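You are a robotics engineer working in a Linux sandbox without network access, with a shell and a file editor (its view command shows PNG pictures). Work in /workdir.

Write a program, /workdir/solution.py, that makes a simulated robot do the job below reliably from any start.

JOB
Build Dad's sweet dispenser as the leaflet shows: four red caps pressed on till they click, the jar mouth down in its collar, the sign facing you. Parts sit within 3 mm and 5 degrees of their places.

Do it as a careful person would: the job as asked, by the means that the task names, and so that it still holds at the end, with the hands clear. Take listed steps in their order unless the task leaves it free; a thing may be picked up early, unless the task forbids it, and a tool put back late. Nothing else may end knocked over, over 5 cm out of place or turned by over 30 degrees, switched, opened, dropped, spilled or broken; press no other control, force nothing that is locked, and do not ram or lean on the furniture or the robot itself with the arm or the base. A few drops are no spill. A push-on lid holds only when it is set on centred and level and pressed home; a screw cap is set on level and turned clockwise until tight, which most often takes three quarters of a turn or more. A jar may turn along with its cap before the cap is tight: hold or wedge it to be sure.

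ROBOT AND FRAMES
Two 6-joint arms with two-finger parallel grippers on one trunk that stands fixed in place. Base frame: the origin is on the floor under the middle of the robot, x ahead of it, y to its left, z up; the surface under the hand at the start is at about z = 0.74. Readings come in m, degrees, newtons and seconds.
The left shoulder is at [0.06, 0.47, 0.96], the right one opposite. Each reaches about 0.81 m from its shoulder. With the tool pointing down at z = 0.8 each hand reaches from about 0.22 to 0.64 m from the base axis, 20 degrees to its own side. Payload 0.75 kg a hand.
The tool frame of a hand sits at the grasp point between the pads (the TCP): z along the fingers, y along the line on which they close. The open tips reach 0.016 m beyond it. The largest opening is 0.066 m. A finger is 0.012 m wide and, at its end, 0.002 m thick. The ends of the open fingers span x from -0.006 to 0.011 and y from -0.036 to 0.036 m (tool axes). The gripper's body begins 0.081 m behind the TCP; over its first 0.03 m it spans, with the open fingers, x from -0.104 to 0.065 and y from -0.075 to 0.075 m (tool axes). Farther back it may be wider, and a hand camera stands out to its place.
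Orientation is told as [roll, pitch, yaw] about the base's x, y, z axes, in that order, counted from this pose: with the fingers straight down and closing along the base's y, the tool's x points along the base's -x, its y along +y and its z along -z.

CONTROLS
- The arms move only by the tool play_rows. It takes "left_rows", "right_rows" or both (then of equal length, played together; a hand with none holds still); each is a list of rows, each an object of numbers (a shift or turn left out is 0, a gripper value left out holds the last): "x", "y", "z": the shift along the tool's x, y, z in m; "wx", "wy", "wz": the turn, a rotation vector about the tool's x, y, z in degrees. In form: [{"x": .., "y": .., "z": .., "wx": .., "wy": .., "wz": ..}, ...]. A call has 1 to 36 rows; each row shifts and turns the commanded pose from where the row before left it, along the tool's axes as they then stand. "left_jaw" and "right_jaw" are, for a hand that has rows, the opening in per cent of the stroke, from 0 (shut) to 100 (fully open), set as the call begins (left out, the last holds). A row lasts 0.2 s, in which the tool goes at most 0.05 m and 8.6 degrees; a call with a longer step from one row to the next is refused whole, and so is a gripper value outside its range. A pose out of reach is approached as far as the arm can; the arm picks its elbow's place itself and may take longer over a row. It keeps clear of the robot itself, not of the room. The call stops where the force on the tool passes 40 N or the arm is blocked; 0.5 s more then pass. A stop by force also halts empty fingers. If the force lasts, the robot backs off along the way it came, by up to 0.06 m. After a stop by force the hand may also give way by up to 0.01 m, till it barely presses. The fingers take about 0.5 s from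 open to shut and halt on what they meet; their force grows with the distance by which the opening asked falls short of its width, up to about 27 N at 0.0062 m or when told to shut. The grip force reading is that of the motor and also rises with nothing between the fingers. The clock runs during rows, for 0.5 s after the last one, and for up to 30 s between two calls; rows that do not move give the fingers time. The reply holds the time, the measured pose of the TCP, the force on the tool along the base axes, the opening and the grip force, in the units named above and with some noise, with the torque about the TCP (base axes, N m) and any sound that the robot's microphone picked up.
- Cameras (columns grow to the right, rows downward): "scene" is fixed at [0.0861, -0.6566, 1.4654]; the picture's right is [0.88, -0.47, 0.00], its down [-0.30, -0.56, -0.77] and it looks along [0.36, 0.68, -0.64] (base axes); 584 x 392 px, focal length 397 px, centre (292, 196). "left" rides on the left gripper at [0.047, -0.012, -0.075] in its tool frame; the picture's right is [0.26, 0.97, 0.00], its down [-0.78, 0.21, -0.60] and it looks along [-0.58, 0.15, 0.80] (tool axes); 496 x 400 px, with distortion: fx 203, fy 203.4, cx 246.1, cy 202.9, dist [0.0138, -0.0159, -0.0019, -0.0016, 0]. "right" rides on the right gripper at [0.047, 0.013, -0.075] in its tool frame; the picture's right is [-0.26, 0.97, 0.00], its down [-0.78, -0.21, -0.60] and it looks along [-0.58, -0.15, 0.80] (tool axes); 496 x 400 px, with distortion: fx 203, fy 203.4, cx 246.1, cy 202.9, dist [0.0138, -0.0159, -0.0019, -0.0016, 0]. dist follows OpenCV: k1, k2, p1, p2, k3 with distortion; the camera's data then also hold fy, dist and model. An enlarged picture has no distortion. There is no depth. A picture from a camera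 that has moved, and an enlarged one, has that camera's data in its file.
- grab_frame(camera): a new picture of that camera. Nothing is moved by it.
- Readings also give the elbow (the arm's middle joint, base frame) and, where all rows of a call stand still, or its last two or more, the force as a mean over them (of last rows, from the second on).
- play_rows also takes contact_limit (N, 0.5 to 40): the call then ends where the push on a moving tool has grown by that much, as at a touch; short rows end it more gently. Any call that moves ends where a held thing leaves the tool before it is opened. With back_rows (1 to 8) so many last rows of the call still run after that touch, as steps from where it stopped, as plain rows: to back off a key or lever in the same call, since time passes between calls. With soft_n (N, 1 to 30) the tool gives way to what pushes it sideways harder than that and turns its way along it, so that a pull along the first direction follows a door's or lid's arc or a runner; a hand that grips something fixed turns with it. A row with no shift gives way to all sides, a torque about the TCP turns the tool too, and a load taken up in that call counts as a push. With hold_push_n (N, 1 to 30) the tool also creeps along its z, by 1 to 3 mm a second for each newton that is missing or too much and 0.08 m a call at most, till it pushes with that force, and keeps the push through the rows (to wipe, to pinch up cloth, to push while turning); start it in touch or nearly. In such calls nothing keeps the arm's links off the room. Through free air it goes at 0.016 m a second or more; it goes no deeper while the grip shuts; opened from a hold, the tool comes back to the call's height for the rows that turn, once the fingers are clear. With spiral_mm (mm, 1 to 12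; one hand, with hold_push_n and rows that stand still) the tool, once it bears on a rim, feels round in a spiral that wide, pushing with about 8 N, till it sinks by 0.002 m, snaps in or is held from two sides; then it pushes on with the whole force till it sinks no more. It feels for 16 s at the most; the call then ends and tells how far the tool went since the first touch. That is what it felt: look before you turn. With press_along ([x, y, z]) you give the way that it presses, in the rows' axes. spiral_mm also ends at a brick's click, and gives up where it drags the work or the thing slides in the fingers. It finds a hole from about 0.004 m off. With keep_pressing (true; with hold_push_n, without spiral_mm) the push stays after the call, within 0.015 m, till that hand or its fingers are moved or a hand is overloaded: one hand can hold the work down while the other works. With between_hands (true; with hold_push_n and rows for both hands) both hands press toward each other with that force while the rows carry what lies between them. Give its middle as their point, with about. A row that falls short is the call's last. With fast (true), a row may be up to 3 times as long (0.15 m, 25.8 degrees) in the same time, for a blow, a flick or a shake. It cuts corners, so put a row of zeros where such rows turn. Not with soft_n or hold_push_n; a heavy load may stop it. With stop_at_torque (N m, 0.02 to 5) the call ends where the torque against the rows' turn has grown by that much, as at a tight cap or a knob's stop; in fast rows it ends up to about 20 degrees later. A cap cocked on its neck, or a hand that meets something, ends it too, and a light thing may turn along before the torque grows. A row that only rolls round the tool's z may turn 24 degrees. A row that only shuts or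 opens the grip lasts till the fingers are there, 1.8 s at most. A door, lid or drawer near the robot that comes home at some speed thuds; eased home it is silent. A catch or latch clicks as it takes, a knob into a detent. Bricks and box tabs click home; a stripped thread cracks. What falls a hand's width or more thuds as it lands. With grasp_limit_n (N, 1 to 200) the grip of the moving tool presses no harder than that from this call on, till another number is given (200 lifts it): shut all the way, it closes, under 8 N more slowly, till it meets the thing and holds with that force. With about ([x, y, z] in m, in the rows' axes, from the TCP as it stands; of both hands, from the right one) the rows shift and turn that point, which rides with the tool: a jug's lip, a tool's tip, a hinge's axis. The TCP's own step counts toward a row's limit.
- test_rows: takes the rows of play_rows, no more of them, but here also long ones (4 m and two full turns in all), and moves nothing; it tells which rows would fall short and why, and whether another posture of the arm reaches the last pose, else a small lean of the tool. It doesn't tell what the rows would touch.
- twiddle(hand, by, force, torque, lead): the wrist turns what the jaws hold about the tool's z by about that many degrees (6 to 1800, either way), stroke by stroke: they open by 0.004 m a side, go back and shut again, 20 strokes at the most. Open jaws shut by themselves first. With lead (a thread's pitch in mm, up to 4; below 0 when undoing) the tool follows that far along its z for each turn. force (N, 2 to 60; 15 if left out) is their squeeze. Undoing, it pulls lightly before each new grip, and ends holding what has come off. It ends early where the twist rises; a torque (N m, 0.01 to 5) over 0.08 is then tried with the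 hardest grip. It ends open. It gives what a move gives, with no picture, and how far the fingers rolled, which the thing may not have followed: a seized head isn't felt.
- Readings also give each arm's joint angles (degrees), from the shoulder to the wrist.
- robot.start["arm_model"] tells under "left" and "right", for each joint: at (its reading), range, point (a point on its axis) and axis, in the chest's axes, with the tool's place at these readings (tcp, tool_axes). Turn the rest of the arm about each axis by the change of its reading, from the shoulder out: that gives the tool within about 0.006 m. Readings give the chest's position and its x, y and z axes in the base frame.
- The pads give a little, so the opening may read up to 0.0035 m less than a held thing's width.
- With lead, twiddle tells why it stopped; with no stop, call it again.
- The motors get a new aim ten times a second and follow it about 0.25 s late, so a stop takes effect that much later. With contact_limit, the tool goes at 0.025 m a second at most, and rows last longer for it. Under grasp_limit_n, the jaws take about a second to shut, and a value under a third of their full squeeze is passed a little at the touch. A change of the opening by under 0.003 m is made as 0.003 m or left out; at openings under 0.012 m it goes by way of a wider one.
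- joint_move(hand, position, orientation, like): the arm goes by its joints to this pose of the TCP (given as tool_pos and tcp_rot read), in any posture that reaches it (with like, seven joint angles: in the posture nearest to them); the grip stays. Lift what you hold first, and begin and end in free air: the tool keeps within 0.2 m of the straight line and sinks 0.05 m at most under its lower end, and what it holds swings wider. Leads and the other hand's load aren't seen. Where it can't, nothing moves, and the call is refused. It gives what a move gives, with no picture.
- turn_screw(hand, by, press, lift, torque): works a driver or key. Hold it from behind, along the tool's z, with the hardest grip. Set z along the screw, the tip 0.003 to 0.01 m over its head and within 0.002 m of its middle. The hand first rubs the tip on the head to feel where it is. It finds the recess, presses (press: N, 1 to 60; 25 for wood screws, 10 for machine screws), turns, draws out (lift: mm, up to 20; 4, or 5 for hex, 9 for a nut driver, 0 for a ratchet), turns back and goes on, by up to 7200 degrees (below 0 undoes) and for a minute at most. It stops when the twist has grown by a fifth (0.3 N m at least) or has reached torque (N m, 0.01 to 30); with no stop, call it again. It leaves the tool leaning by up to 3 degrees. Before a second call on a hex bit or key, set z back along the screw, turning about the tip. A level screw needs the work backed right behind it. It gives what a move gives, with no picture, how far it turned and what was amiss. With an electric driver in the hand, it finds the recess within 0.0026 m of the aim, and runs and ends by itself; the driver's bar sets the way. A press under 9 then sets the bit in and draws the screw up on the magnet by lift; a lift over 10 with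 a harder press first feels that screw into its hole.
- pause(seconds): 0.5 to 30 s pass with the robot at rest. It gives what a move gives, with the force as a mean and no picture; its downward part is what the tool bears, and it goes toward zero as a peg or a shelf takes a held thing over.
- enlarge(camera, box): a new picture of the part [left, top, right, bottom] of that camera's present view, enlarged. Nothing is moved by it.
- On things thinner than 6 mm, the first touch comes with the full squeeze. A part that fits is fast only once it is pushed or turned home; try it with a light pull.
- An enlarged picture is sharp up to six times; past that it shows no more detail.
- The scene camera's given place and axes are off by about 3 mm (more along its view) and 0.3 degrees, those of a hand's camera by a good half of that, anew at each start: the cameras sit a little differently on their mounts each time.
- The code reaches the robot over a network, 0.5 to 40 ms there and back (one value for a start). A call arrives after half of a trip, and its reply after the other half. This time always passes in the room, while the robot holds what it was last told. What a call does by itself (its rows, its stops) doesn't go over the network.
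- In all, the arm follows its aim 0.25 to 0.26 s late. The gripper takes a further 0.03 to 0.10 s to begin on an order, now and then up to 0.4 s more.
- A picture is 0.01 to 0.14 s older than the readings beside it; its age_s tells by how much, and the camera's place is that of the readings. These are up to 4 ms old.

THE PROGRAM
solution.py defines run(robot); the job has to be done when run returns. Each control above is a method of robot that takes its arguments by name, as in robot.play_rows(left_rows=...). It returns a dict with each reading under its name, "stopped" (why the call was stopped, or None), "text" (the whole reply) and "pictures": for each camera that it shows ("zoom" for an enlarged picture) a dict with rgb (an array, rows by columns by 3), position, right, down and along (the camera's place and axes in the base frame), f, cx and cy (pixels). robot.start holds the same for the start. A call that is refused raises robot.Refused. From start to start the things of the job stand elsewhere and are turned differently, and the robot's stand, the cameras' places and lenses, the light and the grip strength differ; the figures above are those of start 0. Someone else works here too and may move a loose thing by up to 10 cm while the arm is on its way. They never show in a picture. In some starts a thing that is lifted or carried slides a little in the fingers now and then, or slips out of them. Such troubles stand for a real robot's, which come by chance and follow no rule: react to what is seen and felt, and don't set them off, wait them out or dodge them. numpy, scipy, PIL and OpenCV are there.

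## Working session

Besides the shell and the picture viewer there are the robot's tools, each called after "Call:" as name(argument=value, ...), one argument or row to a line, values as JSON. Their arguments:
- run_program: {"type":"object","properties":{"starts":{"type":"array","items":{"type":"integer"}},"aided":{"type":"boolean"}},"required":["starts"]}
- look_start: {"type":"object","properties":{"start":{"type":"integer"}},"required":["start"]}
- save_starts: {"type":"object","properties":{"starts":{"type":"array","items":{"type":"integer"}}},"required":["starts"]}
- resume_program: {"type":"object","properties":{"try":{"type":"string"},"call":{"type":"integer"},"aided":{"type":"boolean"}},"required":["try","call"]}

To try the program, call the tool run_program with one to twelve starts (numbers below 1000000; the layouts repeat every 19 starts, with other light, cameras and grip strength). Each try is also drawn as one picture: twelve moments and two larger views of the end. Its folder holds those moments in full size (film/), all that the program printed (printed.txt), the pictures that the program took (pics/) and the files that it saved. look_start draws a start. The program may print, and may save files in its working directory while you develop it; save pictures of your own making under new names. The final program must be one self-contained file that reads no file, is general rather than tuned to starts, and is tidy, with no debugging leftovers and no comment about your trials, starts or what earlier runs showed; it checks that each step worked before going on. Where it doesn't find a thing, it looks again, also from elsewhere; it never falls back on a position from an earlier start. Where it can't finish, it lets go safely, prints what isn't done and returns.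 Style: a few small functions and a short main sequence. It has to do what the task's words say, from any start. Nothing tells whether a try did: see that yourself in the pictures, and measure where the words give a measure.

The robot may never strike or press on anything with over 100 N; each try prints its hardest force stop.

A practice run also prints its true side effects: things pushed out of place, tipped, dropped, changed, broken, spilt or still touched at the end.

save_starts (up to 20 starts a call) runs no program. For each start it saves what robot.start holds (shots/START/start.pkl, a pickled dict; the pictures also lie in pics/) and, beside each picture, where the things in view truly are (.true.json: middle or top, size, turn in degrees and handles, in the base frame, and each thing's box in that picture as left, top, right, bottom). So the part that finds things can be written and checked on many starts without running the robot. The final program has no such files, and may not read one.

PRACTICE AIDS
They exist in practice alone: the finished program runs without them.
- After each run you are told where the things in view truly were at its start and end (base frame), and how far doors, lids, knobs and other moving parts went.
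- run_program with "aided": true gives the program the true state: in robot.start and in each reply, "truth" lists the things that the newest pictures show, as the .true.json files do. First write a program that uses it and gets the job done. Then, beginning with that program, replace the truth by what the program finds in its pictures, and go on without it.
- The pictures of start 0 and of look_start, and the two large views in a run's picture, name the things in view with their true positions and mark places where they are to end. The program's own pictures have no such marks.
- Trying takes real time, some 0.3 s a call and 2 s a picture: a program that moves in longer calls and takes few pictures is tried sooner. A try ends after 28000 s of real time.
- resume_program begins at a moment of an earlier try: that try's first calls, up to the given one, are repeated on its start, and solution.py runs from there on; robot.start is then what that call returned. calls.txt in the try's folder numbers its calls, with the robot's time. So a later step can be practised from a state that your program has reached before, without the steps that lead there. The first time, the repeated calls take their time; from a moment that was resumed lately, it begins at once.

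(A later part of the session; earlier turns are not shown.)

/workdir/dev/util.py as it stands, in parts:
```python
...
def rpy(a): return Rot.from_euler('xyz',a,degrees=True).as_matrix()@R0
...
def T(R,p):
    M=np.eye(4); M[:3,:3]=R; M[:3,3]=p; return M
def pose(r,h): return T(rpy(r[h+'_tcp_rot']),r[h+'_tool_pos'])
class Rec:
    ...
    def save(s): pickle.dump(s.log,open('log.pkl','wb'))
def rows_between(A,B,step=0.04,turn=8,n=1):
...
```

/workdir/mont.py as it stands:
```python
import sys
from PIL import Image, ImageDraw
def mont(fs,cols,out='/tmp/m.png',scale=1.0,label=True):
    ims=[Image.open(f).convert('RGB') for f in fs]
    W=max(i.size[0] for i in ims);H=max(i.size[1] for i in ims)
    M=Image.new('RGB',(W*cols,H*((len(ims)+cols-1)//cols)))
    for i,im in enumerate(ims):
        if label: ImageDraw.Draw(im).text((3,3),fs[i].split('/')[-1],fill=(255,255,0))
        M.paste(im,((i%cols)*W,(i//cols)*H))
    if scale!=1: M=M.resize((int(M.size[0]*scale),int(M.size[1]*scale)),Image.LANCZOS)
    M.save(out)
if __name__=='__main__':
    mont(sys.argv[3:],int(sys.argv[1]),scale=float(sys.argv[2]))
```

Call:
run_program(
  starts=[1],
)

```text
start 1: the program ran to its end; ended at 35 s after 46 calls; force stops 0; side effects: none; picture: runs/005_start1/film.png
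truly, at the start (base frame, m): oak dispenser base middle [0.553, 0.0, 0.759], turned -90.0 degrees; sweet chute middle [0.545, 0.225, 0.765], turned -90.0 degrees; grooved side board middle [0.545, 0.34, 0.816], turned -90.0 degrees; grooved side board middle [0.545, 0.41, 0.816], turned -90.0 degrees; dosing drum middle [0.399, 0.257, 0.773], turned -90.0 degrees; dispenser panel middle [0.58, -0.27, 0.78], turned -90.0 degrees; acrylic pane middle [0.58, -0.362, 0.78], turned -90.0 degrees; collared top plate middle [0.402, -0.218, 0.759], turned 30.0 degrees; upturned glass jar middle [0.419, -0.362, 0.793], turned -16.0 degrees; sweet dish middle [0.383, 0.409, 0.755], turned -122.0 degrees; chalkboard sign middle [0.58, -0.178, 0.773], turned -90.0 degrees; dowel cap middle [0.51, -0.162, 0.754], turned -90.0 degrees; dowel cap middle [0.483, -0.322, 0.754], turned -179.0 degrees; dowel cap middle [0.51, -0.222, 0.754], turned -90.0 degrees; dowel cap middle [0.51, -0.282, 0.754], turned -90.0 degrees; fittings tray middle [0.475, -0.27, 0.751], turned -90.0 degrees
truly, at the end (base frame, m): oak dispenser base middle [0.553, 0.0, 0.759], turned -90.0 degrees; sweet chute middle [0.545, 0.225, 0.765], turned -90.0 degrees; grooved side board middle [0.545, 0.34, 0.816], turned -90.0 degrees; grooved side board middle [0.545, 0.41, 0.816], turned -90.0 degrees; dosing drum middle [0.399, 0.257, 0.773], turned -90.0 degrees; dispenser panel middle [0.58, -0.27, 0.78], turned -90.0 degrees; acrylic pane middle [0.58, -0.362, 0.78], turned -90.0 degrees; collared top plate middle [0.402, -0.218, 0.759], turned 30.0 degrees; upturned glass jar middle [0.419, -0.362, 0.793], turned -16.0 degrees; sweet dish middle [0.383, 0.409, 0.755], turned -122.0 degrees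; chalkboard sign middle [0.58, -0.178, 0.773], turned -90.0 degrees; dowel cap middle [0.51, -0.162, 0.754], turned -90.0 degrees; dowel cap middle [0.483, -0.322, 0.754], turned -179.0 degrees; dowel cap middle [0.51, -0.222, 0.754], turned -90.0 degrees; dowel cap middle [0.51, -0.282, 0.754], turned -90.0 degrees; woodwork tray middle [0.475, 0.31, 0.759], turned -90.0 degrees
29, 0.9136] [0.3, 0.8, -0.1] [-1.2, -0.1, -1.2] [43.2, 40.6, 0.0, 56.3, 0.3, 84.0, 43.0] None
y-1 21.0 [0.45, 0.103, 0.9137] [0.4, 0.8, 0.0] [-1.5, 0.9, -2.0] [43.1, 40.6, 0.0, 56.3, 0.3, 84.0, 43.0] None
y-1 21.7 [0.4498, 0.1035, 0.9142] [0.4, 0.8, 0.0] [-5.7, 6.2, -2.8] [43.1, 40.6, 0.0, 56.2, 0.3, 84.2, 43.0] None
y-1 22.4 [0.4502, 0.1026, 0.9162] [0.3, 0.7, -0.1] [-6.9, 6.6, -3.0] [43.1, 40.6, 0.0, 55.8, 0.3, 84.4, 43.0] None
y-1 23.1 [0.4511, 0.102, 0.9182] [0.1, 0.6, -0.1] [-9.4, 9.5, -2.3] [43.1, 40.6, 0.0, 55.4, 0.3, 84.6, 43.0] None
y-1 23.8 [0.4515, 0.1017, 0.9197] [0.1, 0.5, -0.1] [-10.7, 10.3, -2.7] [43.1, 40.6, 0.0, 55.1, 0.3, 84.7, 43.0] None
y-1 24.5 [0.4524, 0.1008, 0.9212] [-0.1, 0.3, -0.1] [-10.7, 10.8, -2.1] [43.2, 40.7, 0.0, 54.6, 0.3, 84.9, 43.0] None
y-1 25.2 [0.4528, 0.1003, 0.9207] [-0.1, 0.3, 0.0] [-11.1, 11.9, -1.9] [43.2, 40.9, 0.0, 54.4, 0.3, 85.0, 43.1] None
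z+1 25.9 [0.4528, 0.1001, 0.9207] [-0.1, 0.3, 0.0] [-7.2, 7.9, -0.6] [43.2, 40.9, 0.0, 54.3, 0.3, 84.9, 43.1] None
z+1 26.6 [0.4532, 0.0994, 0.9206] [-0.3, 0.1, 0.0] [-2.5, 3.2, 1.0] [43.2, 40.9, 0.0, 54.4, 0.3, 84.7, 43.1] None
z+1 27.3 [0.4535, 0.0989, 0.9205] [-0.4, 0.0, 0.0] [-0.8, 1.1, 2.1] [43.2, 40.9, 0.0, 54.4, 0.3, 84.5, 43.1] None
z+1 28.0 [0.4537, 0.0986, 0.9196] [-0.3, 0.0, 0.0] [-2.1, 4.0, 2.1] [43.2, 41.0, 0.0, 54.4, 0.3, 84.5, 43.1] None
z+1 28.7 [0.4535, 0.0987, 0.9179] [-0.2, 0.2, 0.0] [-4.7, 5.7, 0.4] [43.2, 41.2, 0.0, 54.4, 0.3, 84.4, 43.1] None
z+1 29.5 [0.4539, 0.0984, 0.9178] [-0.3, 0.1, 0.0] [-3.5, 3.4, 3.1] [43.2, 41.2, 0.0, 54.4, 0.3, 84.3, 43.1] None
z-1 30.2 [0.4537, 0.0983, 0.9166] [-0.2, 0.2, 0.0] [-8.3, 8.0, -0.2] [43.2, 41.3, 0.0, 54.3, 0.3, 84.3, 43.1] None
z-1 30.9 [0.4534, 0.0984, 0.9166] [-0.1, 0.2, 0.0] [-7.3, 7.2, -1.1] [43.2, 41.3, 0.0, 54.3, 0.3, 84.4, 43.1] None
z-1 31.6 [0.4533, 0.0985, 0.9166] [-0.1, 0.3, 0.0] [1.0, -0.4, 1.6] [43.3, 41.3, 0.0, 54.3, 0.3, 84.5, 43.1] None
z-1 32.3 [0.4532, 0.0985, 0.9165] [-0.1, 0.3, 0.0] [-0.2, 0.9, 0.9] [43.3, 41.3, 0.0, 54.3, 0.3, 84.5, 43.1] None
z-1 33.0 [0.4526, 0.0992, 0.9172] [0.1, 0.5, 0.0] [-8.9, 8.4, -3.1] [43.3, 41.4, 0.0, 54.1, 0.3, 85.0, 43.1] None
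z-1 33.7 [0.4526, 0.0992, 0.9173] [0.1, 0.5, 0.0] [-8.6, 9.4, -1.9] [43.3, 41.4, 0.0, 54.1, 0.3, 85.0, 43.1] None
z-1 34.4 [0.4524, 0.0991, 0.9182] [0.1, 0.5, 0.0] [-5.1, 4.9, -2.0] [43.3, 41.4, 0.0, 53.9, 0.3, 85.2, 43.1] None
z-1 35.1 [0.4519, 0.0996, 0.9183] [0.3, 0.7, -0.1] [-7.4, 7.5, -3.0] [43.3, 41.4, 0.0, 53.9, 0.3, 85.4, 43.1] None
```

```bash
cd /workdir; cat $(ls -d runs/* | tail -1)/printed.txt
```

```text
s 0.0 [0.3236, 0.1437, 1.0311] [0.9, 0.7, -0.2] [-0.6, -0.3, -0.4] [51.1, 12.7, 0.0, 79.0, 0.0, 89.5, 50.8] None
go 1.5 [0.4487, 0.0993, 0.9216] [0.1, 0.4, 0.0] [-10.5, 10.3, -3.0] [43.6, 40.4, 0.0, 55.0, 0.3, 85.0, 43.5] None
zero 2.2 [0.4495, 0.0984, 0.922] [0.0, 0.4, -0.1] [-11.5, 10.6, -2.4] [43.6, 40.7, 0.0, 54.5, 0.3, 85.2, 43.4] None
zero 2.9 [0.4496, 0.0983, 0.922] [0.0, 0.4, -0.1] [-12.1, 9.9, -1.9] [43.5, 40.7, 0.0, 54.5, 0.3, 85.2, 43.4] None
pause 5.4 [0.4499, 0.0982, 0.9221] [0.0, 0.4, -0.1] [-9.9, 8.4, -2.1] [43.5, 40.7, 0.0, 54.4, 0.3, 85.2, 43.4] None
x+1 6.2 [0.45, 0.0982, 0.922] [0.0, 0.3, -0.1] [-0.6, -0.8, -0.3] [43.5, 40.7, 0.0, 54.4, 0.3, 85.1, 43.4] None
x+1 6.8 [0.4499, 0.0985, 0.9201] [0.0, 0.4, -0.1] [5.4, -5.5, 2.0] [43.5, 40.7, 0.0, 54.8, 0.3, 84.8, 43.4] None
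x+1 7.5 [0.4489, 0.0997, 0.9169] [0.2, 0.6, -0.1] [8.3, -7.9, 1.5] [43.5, 40.7, 0.0, 55.4, 0.3, 84.5, 43.4] None
x+1 8.2 [0.4476, 0.1006, 0.9135] [0.4, 0.8, -0.1] [11.7, -10.4, 0.8] [43.5, 40.7, 0.0, 56.1, 0.3, 84.1, 43.4] None
x+1 9.0 [0.4474, 0.1007, 0.913] [0.4, 0.8, -0.1] [12.2, -10.5, 0.4] [43.5, 40.7, 0.0, 56.2, 0.3, 84.0, 43.4] None
x+1 9.7 [0.4462, 0.1018, 0.9102] [0.6, 1.0, 0.0] [13.6, -12.5, 0.2] [43.5, 40.6, 0.0, 56.9, 0.3, 83.7, 43.4] None
x-1 10.4 [0.446, 0.1018, 0.9103] [0.6, 1.0, 0.0] [4.5, -3.4, -2.2] [43.6, 40.6, 0.0, 56.9, 0.3, 83.7, 43.4] None
x-1 11.1 [0.4457, 0.102, 0.9105] [0.7, 1.1, -0.1] [0.5, 0.1, -2.9] [43.6, 40.6, 0.0, 56.9, 0.3, 83.8, 43.4] None
x-1 11.8 [0.4457, 0.1017, 0.9107] [0.7, 1.1, -0.1] [-3.0, 2.7, -3.4] [43.6, 40.6, 0.0, 56.9, 0.3, 83.9, 43.4] None
x-1 12.5 [0.4471, 0.1006, 0.9145] [0.4, 0.8, -0.1] [-6.4, 5.8, -2.7] [43.6, 40.6, 0.0, 56.1, 0.3, 84.2, 43.4] None
x-1 13.2 [0.448, 0.0996, 0.9168] [0.2, 0.6, -0.1] [-9.1, 8.6, -2.7] [43.6, 40.6, 0.0, 55.6, 0.3, 84.4, 43.4] None
x-1 13.9 [0.4481, 0.0995, 0.9171] [0.2, 0.6, -0.1] [-7.4, 5.2, -1.4] [43.6, 40.6, 0.0, 55.6, 0.3, 84.4, 43.4] None
x-1 14.7 [0.4482, 0.0994, 0.9172] [0.2, 0.6, -0.1] [-8.3, 7.3, -2.0] [43.6, 40.6, 0.0, 55.5, 0.3, 84.4, 43.4] None
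x-1 15.4 [0.4493, 0.0982, 0.9205] [-0.1, 0.3, -0.1] [-12.2, 11.1, -2.9] [43.6, 40.6, 0.0, 54.9, 0.3, 84.7, 43.4] None
y+1 16.1 [0.4496, 0.098, 0.9205] [-0.1, 0.2, -0.1] [0.4, -0.1, 1.5] [43.6, 40.6, 0.0, 54.9, 0.3, 84.6, 43.4] None
y+1 16.8 [0.4499, 0.0989, 0.9186] [-0.1, 0.3, -0.1] [5.5, -5.8, 2.0] [43.5, 40.6, 0.0, 55.2, 0.3, 84.4, 43.3] None
y+1 17.5 [0.4507, 0.1001, 0.9184] [-0.1, 0.3, -0.1] [6.3, -5.7, 3.2] [43.3, 40.6, 0.0, 55.3, 0.3, 84.3, 43.2] None
y+1 18.2 [0.451, 0.1004, 0.9183] [-0.1, 0.3, -0.1] [3.9, -4.6, 2.4] [43.3, 40.6, 0.0, 55.3, 0.3, 84.3, 43.1] None
y+1 18.9 [0.4502, 0.1014, 0.9156] [0.2, 0.6, -0.1] [8.8, -8.1, 1.9] [43.3, 40.6, 0.0, 55.9, 0.3, 84.1, 43.1] None
y+1 19.6 [0.45, 0.1026, 0.9136] [0.3, 0.7, -0.1] [9.4, -10.3, 1.0] [43.2, 40.6, 0.0, 56.3, 0.3, 83.9, 43.0] None
y-1 20.3 [0.45, 0.1029, 0.9136] [0.3, 0.8, -0.1] [-1.2, -0.1, -1.2] [43.2, 40.6, 0.0, 56.3, 0.3, 84.0, 43.0] None
y-1 21.0 [0.45, 0.103, 0.9137] [0.4, 0.8, 0.0] [-1.5, 0.9, -2.0] [43.1, 40.6, 0.0, 56.3, 0.3, 84.0, 43.0] None
y-1 21.7 [0.4498, 0.1035, 0.9142] [0.4, 0.8, 0.0] [-5.7, 6.2, -2.8] [43.1, 40.6, 0.0, 56.2, 0.3, 84.2, 43.0] None
y-1 22.4 [0.4502, 0.1026, 0.9162] [0.3, 0.7, -0.1] [-6.9, 6.6, -3.0] [43.1, 40.6, 0.0, 55.8, 0.3, 84.4, 43.0] None
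y-1 23.1 [0.4511, 0.102, 0.9182] [0.1, 0.6, -0.1] [-9.4, 9.5, -2.3] [43.1, 40.6, 0.0, 55.4, 0.3, 84.6, 43.0] None
y-1 23.8 [0.4515, 0.1017, 0.9197] [0.1, 0.5, -0.1] [-10.7, 10.3, -2.7] [43.1, 40.6, 0.0, 55.1, 0.3, 84.7, 43.0] None
y-1 24.5 [0.4524, 0.1008, 0.9212] [-0.1, 0.3, -0.1] [-10.7, 10.8, -2.1] [43.2, 40.7, 0.0, 54.6, 0.3, 84.9, 43.0] None
y-1 25.2 [0.4528, 0.1003, 0.9207] [-0.1, 0.3, 0.0] [-11.1, 11.9, -1.9] [43.2, 40.9, 0.0, 54.4, 0.3, 85.0, 43.1] None
z+1 25.9 [0.4528, 0.1001, 0.9207] [-0.1, 0.3, 0.0] [-7.2, 7.9, -0.6] [43.2, 40.9, 0.0, 54.3, 0.3, 84.9, 43.1] None
z+1 26.6 [0.4532, 0.0994, 0.9206] [-0.3, 0.1, 0.0] [-2.5, 3.2, 1.0] [43.2, 40.9, 0.0, 54.4, 0.3, 84.7, 43.1] None
z+1 27.3 [0.4535, 0.0989, 0.9205] [-0.4, 0.0, 0.0] [-0.8, 1.1, 2.1] [43.2, 40.9, 0.0, 54.4, 0.3, 84.5, 43.1] None
z+1 28.0 [0.4537, 0.0986, 0.9196] [-0.3, 0.0, 0.0] [-2.1, 4.0, 2.1] [43.2, 41.0, 0.0, 54.4, 0.3, 84.5, 43.1] None
z+1 28.7 [0.4535, 0.0987, 0.9179] [-0.2, 0.2, 0.0] [-4.7, 5.7, 0.4] [43.2, 41.2, 0.0, 54.4, 0.3, 84.4, 43.1] None
z+1 29.5 [0.4539, 0.0984, 0.9178] [-0.3, 0.1, 0.0] [-3.5, 3.4, 3.1] [43.2, 41.2, 0.0, 54.4, 0.3, 84.3, 43.1] None
z-1 30.2 [0.4537, 0.0983, 0.9166] [-0.2, 0.2, 0.0] [-8.3, 8.0, -0.2] [43.2, 41.3, 0.0, 54.3, 0.3, 84.3, 43.1] None
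z-1 30.9 [0.4534, 0.0984, 0.9166] [-0.1, 0.2, 0.0] [-7.3, 7.2, -1.1] [43.2, 41.3, 0.0, 54.3, 0.3, 84.4, 43.1] None
z-1 31.6 [0.4533, 0.0985, 0.9166] [-0.1, 0.3, 0.0] [1.0, -0.4, 1.6] [43.3, 41.3, 0.0, 54.3, 0.3, 84.5, 43.1] None
z-1 32.3 [0.4532, 0.0985, 0.9165] [-0.1, 0.3, 0.0] [-0.2, 0.9, 0.9] [43.3, 41.3, 0.0, 54.3, 0.3, 84.5, 43.1] None
z-1 33.0 [0.4526, 0.0992, 0.9172] [0.1, 0.5, 0.0] [-8.9, 8.4, -3.1] [43.3, 41.4, 0.0, 54.1, 0.3, 85.0, 43.1] None
z-1 33.7 [0.4526, 0.0992, 0.9173] [0.1, 0.5, 0.0] [-8.6, 9.4, -1.9] [43.3, 41.4, 0.0, 54.1, 0.3, 85.0, 43.1] None
z-1 34.4 [0.4524, 0.0991, 0.9182] [0.1, 0.5, 0.0] [-5.1, 4.9, -2.0] [43.3, 41.4, 0.0, 53.9, 0.3, 85.2, 43.1] None
z-1 35.1 [0.4519, 0.0996, 0.9183] [0.3, 0.7, -0.1] [-7.4, 7.5, -3.0] [43.3, 41.4, 0.0, 53.9, 0.3, 85.4, 43.1] None
```

```bash
cd /workdir
cat > solution.py <<'E'
import sys; sys.path.insert(0,'/workdir/dev')
from util import *
def proj(p,X):
    d=np.array(X)-p['position']; z=d@p['along']
    return p['cx']+p['f']*(d@p['right'])/z, p['cy']+p['f']*(d@p['down'])/z, z
def run(robot):
    rb=Rec(robot)
    sc=robot.start['pictures']['scene']
    # swing the arms out of the way
    L=T(rpy([0,0,0]),[0.15,0.2,1.15]); R=T(rpy([0,0,0]),[0.15,-0.2,1.15])
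    rb.play_rows(left_rows=rows_between(pose(rb.last,'left'),L,n=10),right_rows=rows_between(pose(rb.last,'right'),R,n=10))
    tr=rb.grab_frame(camera='scene')['truth']
    tr=tr['things'] if isinstance(tr,dict) else tr
    n=0; out=[]
    for t in tr:
        if ('cap' in t['name'] and n): continue
        if 'cap' in t['name']: n=1
        u,v,z=proj(sc,t['centre'])
        r=max(max(t['size'])*0.65*sc['f']/z,32)
        box=[max(0,u-r*1.49),max(0,v-r),min(584,u+r*1.49),min(392,v+r)]
        try: out.append((t,rb.enlarge(camera='scene',box=[float(b) for b in box])['pictures']['zoom']))
        except robot.Refused as e: pass
    pickle.dump((tr,out),open('zooms.pkl','wb'))
E
```

```text
(no output)
```

Call:
run_program(
  starts=[1,3,10,13,15],
  aided=true,
)

```text
start 1: the program ran to its end; ended at 3 s after 14 calls; force stops 0; side effects: none; picture: runs/006_start1/film.png
truly, at the start (base frame, m): oak dispenser base middle [0.553, 0.0, 0.759], turned -90.0 degrees; sweet chute middle [0.545, 0.225, 0.765], turned -90.0 degrees; grooved side board middle [0.545, 0.34, 0.816], turned -90.0 degrees; grooved side board middle [0.545, 0.41, 0.816], turned -90.0 degrees; dosing drum middle [0.399, 0.257, 0.773], turned -90.0 degrees; dispenser panel middle [0.58, -0.27, 0.78], turned -90.0 degrees; acrylic pane middle [0.58, -0.362, 0.78], turned -90.0 degrees; collared top plate middle [0.402, -0.218, 0.759], turned 30.0 degrees; upturned glass jar middle [0.419, -0.362, 0.793], turned -16.0 degrees; sweet dish middle [0.383, 0.409, 0.755], turned -122.0 degrees; chalkboard sign middle [0.58, -0.178, 0.773], turned -90.0 degrees; dowel cap middle [0.51, -0.162, 0.754], turned -90.0 degrees; dowel cap middle [0.483, -0.322, 0.754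], turned -179.0 degrees; dowel cap middle [0.51, -0.222, 0.754], turned -90.0 degrees; dowel cap middle [0.51, -0.282, 0.754], turned -90.0 degrees; fittings tray middle [0.475, -0.27, 0.751], turned -90.0 degrees
truly, at the end (base frame, m): oak dispenser base middle [0.553, 0.0, 0.759], turned -90.0 degrees; sweet chute middle [0.545, 0.225, 0.765], turned -90.0 degrees; grooved side board middle [0.545, 0.34, 0.816], turned -90.0 degrees; grooved side board middle [0.545, 0.41, 0.816], turned -90.0 degrees; dosing drum middle [0.399, 0.257, 0.773], turned -90.0 degrees; dispenser panel middle [0.58, -0.27, 0.78], turned -90.0 degrees; acrylic pane middle [0.58, -0.362, 0.78], turned -90.0 degrees; collared top plate middle [0.402, -0.218, 0.759], turned 30.0 degrees; upturned glass jar middle [0.419, -0.362, 0.793], turned -16.0 degrees; sweet dish middle [0.383, 0.409, 0.755], turned -122.0 degrees; chalkboard sign middle [0.58, -0.178, 0.773], turned -90.0 degrees; dowel cap middle [0.51, -0.162, 0.754], turned -90.0 degrees; dowel cap middle [0.483, -0.322, 0.754], turned -179.0 degrees; dowel cap middle [0.51, -0.222, 0.754], turned -90.0 degrees; dowel cap middle [0.51, -0.282, 0.754], turned -90.0 degrees

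start 3: the program ran to its end; ended at 3 s after 14 calls; force stops 0; side effects: none; picture: runs/006_start3/film.png
truly, at the start (base frame, m): oak dispenser base middle [0.537, -0.095, 0.759], turned -92.0 degrees; sweet chute middle [0.545, 0.125, 0.765], turned -90.0 degrees; grooved side board middle [0.545, 0.24, 0.816], turned -90.0 degrees; grooved side board middle [0.545, 0.31, 0.816], turned -90.0 degrees; dosing drum middle [0.399, 0.157, 0.773], turned -90.0 degrees; dispenser panel middle [0.58, -0.37, 0.78], turned -90.0 degrees; acrylic pane middle [0.58, -0.462, 0.78], turned -90.0 degrees; collared top plate middle [0.422, -0.326, 0.759], turned -56.0 degrees; upturned glass jar middle [0.396, -0.43, 0.793], turned -84.0 degrees; sweet dish middle [0.446, 0.327, 0.755], turned 37.0 degrees; chalkboard sign middle [0.58, -0.278, 0.773], turned -90.0 degrees; dowel cap middle [0.51, -0.262, 0.754], turned -90.0 degrees; dowel cap middle [0.453, -0.419, 0.754], turned 13.0 degrees; dowel cap middle [0.51, -0.322, 0.754], turned -90.0 degrees; woodwork tray middle [0.475, 0.21, 0.759], turned -90.0 degrees
truly, at the end (base frame, m): oak dispenser base middle [0.537, -0.095, 0.759], turned -92.0 degrees; sweet chute middle [0.545, 0.125, 0.765], turned -90.0 degrees; grooved side board middle [0.545, 0.24, 0.816], turned -90.0 degrees; grooved side board middle [0.545, 0.31, 0.816], turned -90.0 degrees; dosing drum middle [0.399, 0.157, 0.773], turned -90.0 degrees; dispenser panel middle [0.58, -0.37, 0.78], turned -90.0 degrees; acrylic pane middle [0.58, -0.462, 0.78], turned -90.0 degrees; collared top plate middle [0.422, -0.326, 0.759], turned -56.0 degrees; upturned glass jar middle [0.396, -0.43, 0.793], turned -84.0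 degrees; sweet dish middle [0.446, 0.327, 0.755], turned 37.0 degrees; chalkboard sign middle [0.58, -0.278, 0.773], turned -90.0 degrees; dowel cap middle [0.51, -0.262, 0.754], turned -90.0 degrees; dowel cap middle [0.453, -0.419, 0.754], turned 13.0 degrees; dowel cap middle [0.51, -0.322, 0.754], turned -90.0 degrees; dowel cap middle [0.51, -0.382, 0.754], turned -90.0 degrees

start 10: the program ran to its end; ended at 3 s after 14 calls; force stops 0; side effects: none; picture: runs/006_start10/film.png
truly, at the start (base frame, m): oak dispenser base middle [0.604, -0.049, 0.759], turned -93.0 degrees; sweet chute middle [0.598, 0.178, 0.765], turned -88.0 degrees; grooved side board middle [0.595, 0.293, 0.816], turned -88.0 degrees; grooved side board middle [0.593, 0.363, 0.816], turned -88.0 degrees; dosing drum middle [0.451, 0.207, 0.773], turned -88.0 degrees; dispenser panel middle [0.63, -0.32, 0.78], turned -90.0 degrees; acrylic pane middle [0.63, -0.412, 0.78], turned -90.0 degrees; collared top plate middle [0.45, -0.24, 0.759], turned -90.0 degrees; upturned glass jar middle [0.454, -0.411, 0.793], turned 96.0 degrees; sweet dish middle [0.453, 0.324, 0.755], turned -139.0 degrees; chalkboard sign middle [0.63, -0.228, 0.773], turned -90.0 degrees; dowel cap middle [0.56, -0.212, 0.754], turned -90.0 degrees; dowel cap middle [0.486, -0.32, 0.754], turned -112.0 degrees; dowel cap middle [0.56, -0.272, 0.754], turned -90.0 degrees; dowel cap middle [0.523, -0.356, 0.754], turned 116.0 degrees; woodwork tray middle [0.525, 0.261, 0.759], turned -88.0 degrees
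truly, at the end (base frame, m): oak dispenser base middle [0.604, -0.049, 0.759], turned -93.0 degrees; sweet chute middle [0.598, 0.178, 0.765], turned -88.0 degrees; grooved side board middle [0.595, 0.293, 0.816], turned -88.0 degrees; grooved side board middle [0.593, 0.363, 0.816], turned -88.0 degrees; dosing drum middle [0.451, 0.207, 0.773], turned -88.0 degrees; dispenser panel middle [0.63, -0.32, 0.78], turned -90.0 degrees; acrylic pane middle [0.63, -0.412, 0.78], turned -90.0 degrees; collared top plate middle [0.45, -0.24, 0.759], turned -90.0 degrees; upturned glass jar middle [0.454, -0.411, 0.793], turned 96.0 degrees; sweet dish middle [0.453, 0.324, 0.755], turned -139.0 degrees; chalkboard sign middle [0.63, -0.228, 0.773], turned -90.0 degrees; dowel cap middle [0.56, -0.212, 0.754], turned -90.0 degrees; dowel cap middle [0.486, -0.32, 0.754], turned -112.0 degrees; dowel cap middle [0.56, -0.272, 0.754], turned -90.0 degrees; dowel cap middle [0.523, -0.356, 0.754], turned 116.0 degrees

start 13: the program ran to its end; ended at 3 s after 14 calls; force stops 0; side effects: none; picture: runs/006_start13/film.png
truly, at the start (base frame, m): oak dispenser base middle [0.519, 0.018, 0.759], turned -76.0 degrees; sweet chute middle [0.546, 0.23, 0.765], turned -90.0 degrees; grooved side board middle [0.545, 0.345, 0.816], turned -90.0 degrees; grooved side board middle [0.545, 0.415, 0.816], turned -90.0 degrees; dosing drum middle [0.4, 0.262, 0.773], turned -90.0 degrees; dispenser panel middle [0.58, -0.27, 0.78], turned -90.0 degrees; acrylic pane middle [0.58, -0.362, 0.78], turned -90.0 degrees; collared top plate middle [0.425, -0.217, 0.759], turned -136.0 degrees; upturned glass jar middle [0.358, -0.377, 0.793], turned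 -109.0 degrees; sweet dish middle [0.434, 0.394, 0.755], turned 18.0 degrees; chalkboard sign middle [0.58, -0.178, 0.773], turned -90.0 degrees; dowel cap middle [0.51, -0.162, 0.754], turned -90.0 degrees; dowel cap middle [0.435, -0.367, 0.754], turned 148.0 degrees; dowel cap middle [0.51, -0.222, 0.754], turned -90.0 degrees; fittings tray middle [0.475, -0.27, 0.751], turned -90.0 degrees; woodwork tray middle [0.476, 0.315, 0.759], turned -90.0 degrees
truly, at the end (base frame, m): oak dispenser base middle [0.519, 0.018, 0.759], turned -76.0 degrees; sweet chute middle [0.546, 0.23, 0.765], turned -90.0 degrees; grooved side board middle [0.545, 0.345, 0.816], turned -90.0 degrees; grooved side board middle [0.545, 0.415, 0.816], turned -90.0 degrees; dosing drum middle [0.4, 0.262, 0.773], turned -90.0 degrees; dispenser panel middle [0.58, -0.27, 0.78], turned -90.0 degrees; acrylic pane middle [0.58, -0.362, 0.78], turned -90.0 degrees; collared top plate middle [0.425, -0.217, 0.759], turned -136.0 degrees; upturned glass jar middle [0.358, -0.377, 0.793], turned -109.0 degrees; sweet dish middle [0.434, 0.394, 0.755], turned 18.0 degrees; chalkboard sign middle [0.58, -0.178, 0.773], turned -90.0 degrees; dowel cap middle [0.51, -0.162, 0.754], turned -90.0 degrees; dowel cap middle [0.435, -0.367, 0.754], turned 148.0 degrees; dowel cap middle [0.51, -0.222, 0.754], turned -90.0 degrees; dowel cap middle [0.478, -0.338, 0.754], turned -23.0 degrees

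start 15: the program ran to its end; ended at 3 s after 14 calls; force stops 0; side effects: none; picture: runs/006_start15/film.png
truly, at the start (base frame, m): oak dispenser base middle [0.516, 0.011, 0.759], turned 15.0 degrees; sweet chute middle [0.545, 0.225, 0.765], turned -90.0 degrees; grooved side board middle [0.545, 0.34, 0.816], turned -90.0 degrees; grooved side board middle [0.545, 0.41, 0.816], turned -90.0 degrees; dosing drum middle [0.399, 0.257, 0.773], turned -90.0 degrees; dispenser panel middle [0.577, -0.282, 0.78], turned -94.0 degrees; acrylic pane middle [0.57, -0.374, 0.78], turned -94.0 degrees; collared top plate middle [0.403, -0.19, 0.759], turned -94.0 degrees; upturned glass jar middle [0.397, -0.275, 0.793], turned -4.0 degrees; sweet dish middle [0.419, 0.377, 0.755], turned -20.0 degrees; chalkboard sign middle [0.583, -0.19, 0.773], turned -94.0 degrees; dowel cap middle [0.514, -0.169, 0.754], turned -94.0 degrees; dowel cap middle [0.462, -0.299, 0.754], turned -12.0 degrees; dowel cap middle [0.51, -0.229, 0.754], turned -94.0 degrees; dowel cap middle [0.506, -0.289, 0.754], turned -94.0 degrees; woodwork tray middle [0.475, 0.31, 0.759], turned -90.0 degrees
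truly, at the end (base frame, m): oak dispenser base middle [0.516, 0.011, 0.759], turned 15.0 degrees; sweet chute middle [0.545, 0.225, 0.765], turned -90.0 degrees; grooved side board middle [0.545, 0.34, 0.816], turned -90.0 degrees; grooved side board middle [0.545, 0.41, 0.816], turned -90.0 degrees; dosing drum middle [0.399, 0.257, 0.773], turned -90.0 degrees; dispenser panel middle [0.577, -0.282, 0.78], turned -94.0 degrees; acrylic pane middle [0.57, -0.374, 0.78], turned -94.0 degrees; collared top plate middle [0.403, -0.19, 0.759], turned -94.0 degrees; upturned glass jar middle [0.397, -0.275, 0.793], turned -4.0 degrees; sweet dish middle [0.419, 0.377, 0.755], turned -20.0 degrees; chalkboard sign middle [0.583, -0.19, 0.773], turned -94.0 degrees; dowel cap middle [0.514, -0.169, 0.754], turned -94.0 degrees; dowel cap middle [0.462, -0.299, 0.754], turned -12.0 degrees; dowel cap middle [0.51, -0.229, 0.754], turned -94.0 degrees; dowel cap middle [0.506, -0.289, 0.754], turned -94.0 degrees
```

```bash
cd /workdir; ls runs; python3 - <<'E'
import pickle
from PIL import Image
from mont import mont
fs=[]
for s,names in [(3,['oak','collared','upturned','acrylic']),(13,['dosing','tray']),(15,['collared','acrylic','dowel','oak'])]:
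    tr,out=pickle.load(open(f'runs/006_start{s}/zooms.pkl','rb'))
    for i,(t,p) in enumerate(out):
        Image.fromarray(p['rgb']).save(f'runs/006_start{s}/z{i}_{t["name"].replace(" ","_")}.png')
        if any(n in t['name'] for n in names): fs.append(f'runs/006_start{s}/z{i}_{t["name"].replace(" ","_")}.png')
print(fs)
mont(fs[:12],3)
E
```

```text
002_start1
003_start11
004_start11
004_start12
005_start1
006_start1
006_start10
006_start13
006_start15
006_start3
['runs/006_start3/z0_oak_dispenser_base.png', 'runs/006_start3/z6_acrylic_pane.png', 'runs/006_start3/z7_collared_top_plate.png', 'runs/006_start3/z8_upturned_glass_jar.png', 'runs/006_start13/z4_dosing_drum.png', 'runs/006_start15/z0_oak_dispenser_base.png', 'runs/006_start15/z6_acrylic_pane.png', 'runs/006_start15/z7_collared_top_plate.png', 'runs/006_start15/z11_dowel_cap.png']
```

View /tmp/m.png

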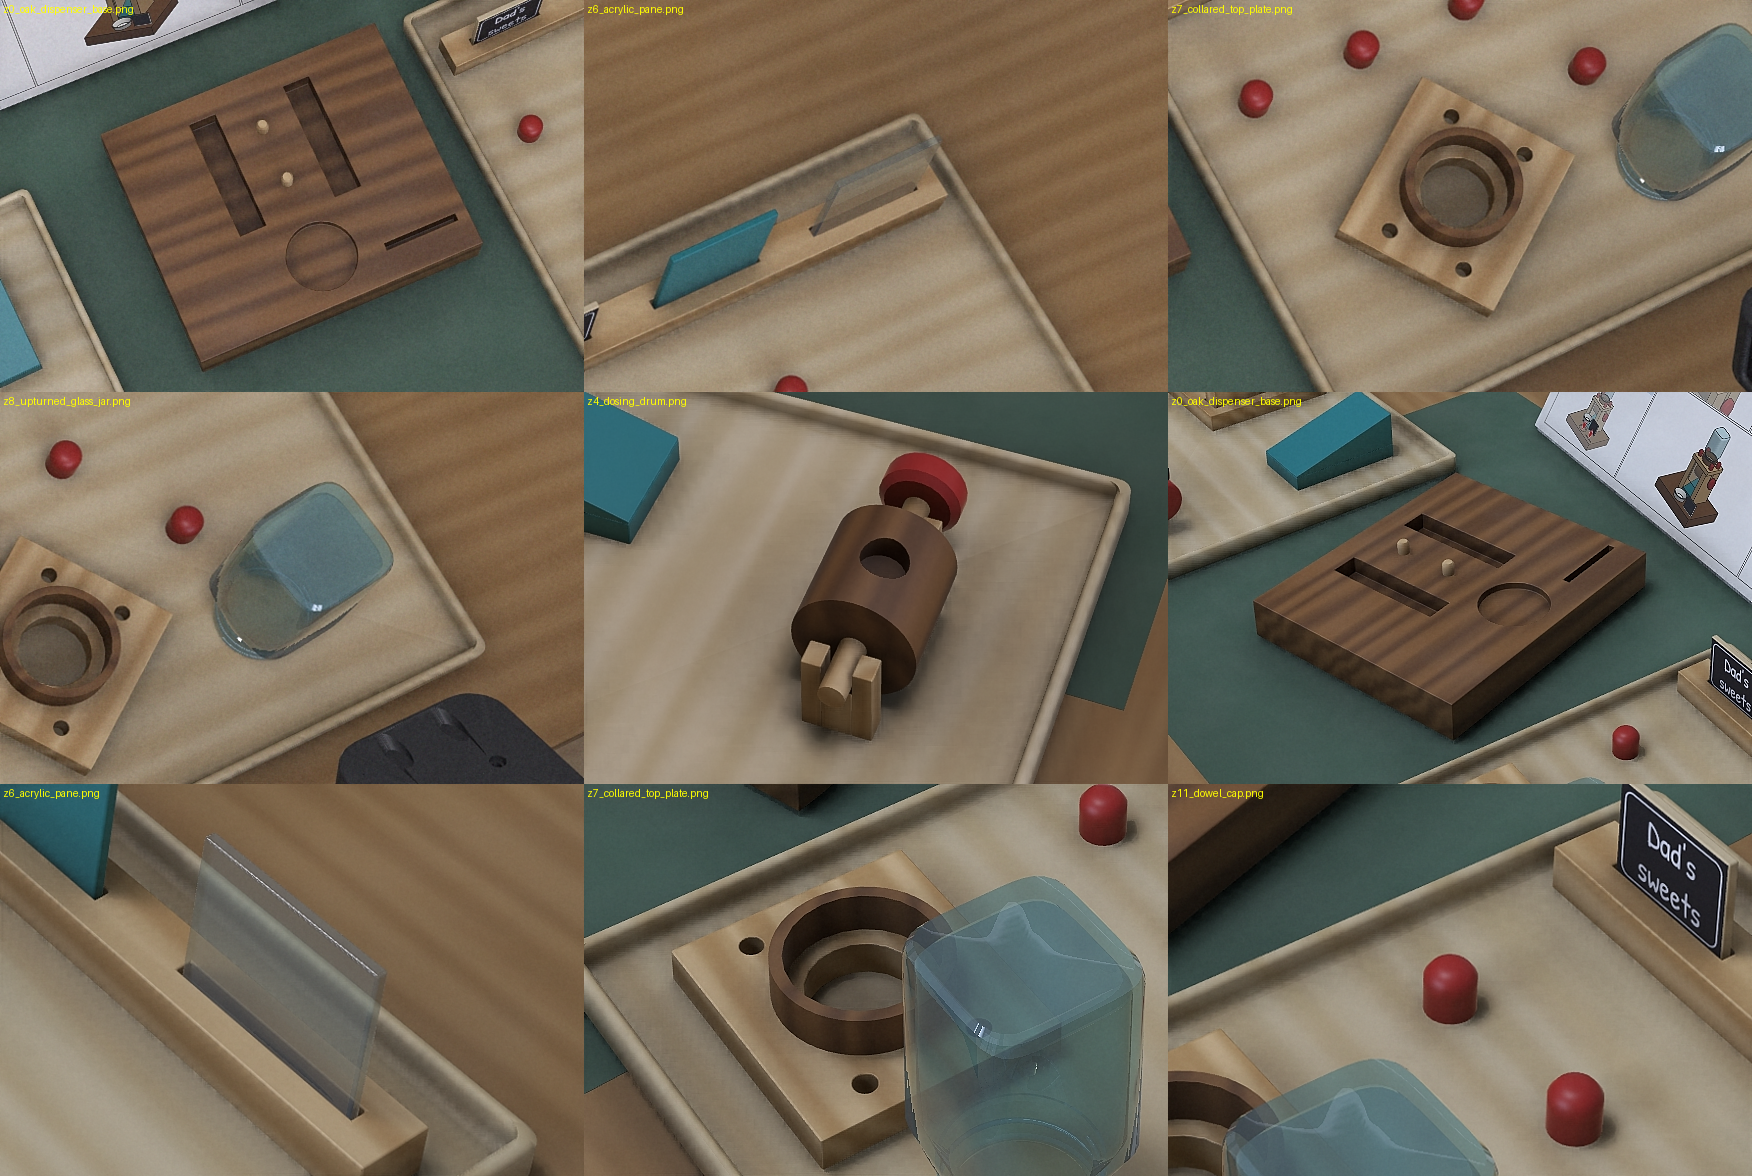

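```bash
cd /workdir; cat > dev/rect.py <<'E'
import numpy as np, cv2, pickle
def rectify(p,O,U,V,ur,vr,s=4,grid=10):
    us=np.arange(ur[0],ur[1],1/s); vs=np.arange(vr[1],vr[0],-1/s)
    X=O+us[None,:,None]*1e-3*U+vs[:,None,None]*1e-3*V
    d=X-p['position']; z=d@p['along']
    mx=p['cx']+p['f']*(d@p['right'])/z-0.5; my=p['cy']+p['f']*(d@p['down'])/z-0.5
    im=cv2.remap(p['rgb'],mx.astype('f4'),my.astype('f4'),cv2.INTER_CUBIC)
    im=np.clip(im*1.4,0,255).astype('u1')
    ov=im.copy()
    for u in range(int(np.ceil(ur[0]/grid))*grid,int(ur[1]),grid):
        x=int((u-ur[0])*s); cv2.line(ov,(x,0),(x,im.shape[0]),(255,255,0),1)
        if u%20==0: cv2.putText(im,str(u),(x,10),0,0.35,(255,255,255)); cv2.putText(ov,str(u),(x,10),0,0.35,(255,255,255))
    for v in range(int(np.ceil(vr[0]/grid))*grid,int(vr[1]),grid):
        y=int((vr[1]-v)*s); cv2.line(ov,(0,y),(im.shape[1],y),(255,255,0),1)
        if v%20==0: cv2.putText(im,str(v),(0,y),0,0.35,(255,255,255)); cv2.putText(ov,str(v),(0,y),0,0.35,(255,255,255))
    return cv2.addWeighted(im,0.75,ov,0.25,0)
def frame(t):
    a=np.radians(t['yaw']); return np.array(t['centre']),np.array([np.cos(a),np.sin(a),0]),np.array([-np.sin(a),np.cos(a),0]),np.array([0,0,1.])
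def get(s,name,k=0):
    tr,out=pickle.load(open(f'/workdir/runs/006_start{s}/zooms.pkl','rb'))
    return [(t,p) for t,p in out if name in t['name']][k]
def paste(ims,W,out='/tmp/m.png'):
    M=np.zeros((3000,W,3),'u1'); x=y=h=0
    for im in ims:
        if x+im.shape[1]>W: x=0; y+=h; h=0
        M[y:y+im.shape[0],x:x+im.shape[1]]=im; x+=im.shape[1]+4; h=max(h,im.shape[0]+4)
    cv2.imwrite(out,M[:y+h,:,::-1])
E
python3 - <<'E'
import sys; sys.path.insert(0,'dev')
from rect import *
ims=[]
t,p=get(3,'oak'); c,X,Y,Z=frame(t); c[2]=0.77; ims.append(rectify(p,c,X,Y,(-110,110),(-95,95)))
t,p=get(10,'side'); c,X,Y,Z=frame(t); c[2]=0.75; ims.append(rectify(p,c+X*0.009,Y,Z,(-60,60),(-10,140),s=5))
t,p=get(3,'collared'); c,X,Y,Z=frame(t); c[2]=0.758; ims.append(rectify(p,c,X,Y,(-55,55),(-55,55)))
t,p=get(3,'drum'); c,X,Y,Z=frame(t); ims.append(rectify(p,c,X,Y,(-65,65),(-35,35)))
t,p=get(10,'chute'); c,X,Y,Z=frame(t); c[2]=0.746; ims.append(rectify(p,c+X*0.024,Y,Z,(-55,55),(-10,55)))
t,p=get(10,'jar'); c,X,Y,Z=frame(t); c[2]=0.746; ims.append(rectify(p,c,p['right'],Z,(-45,45),(-10,115)))
paste(ims,1750)
E
```

```text
(no output)
```

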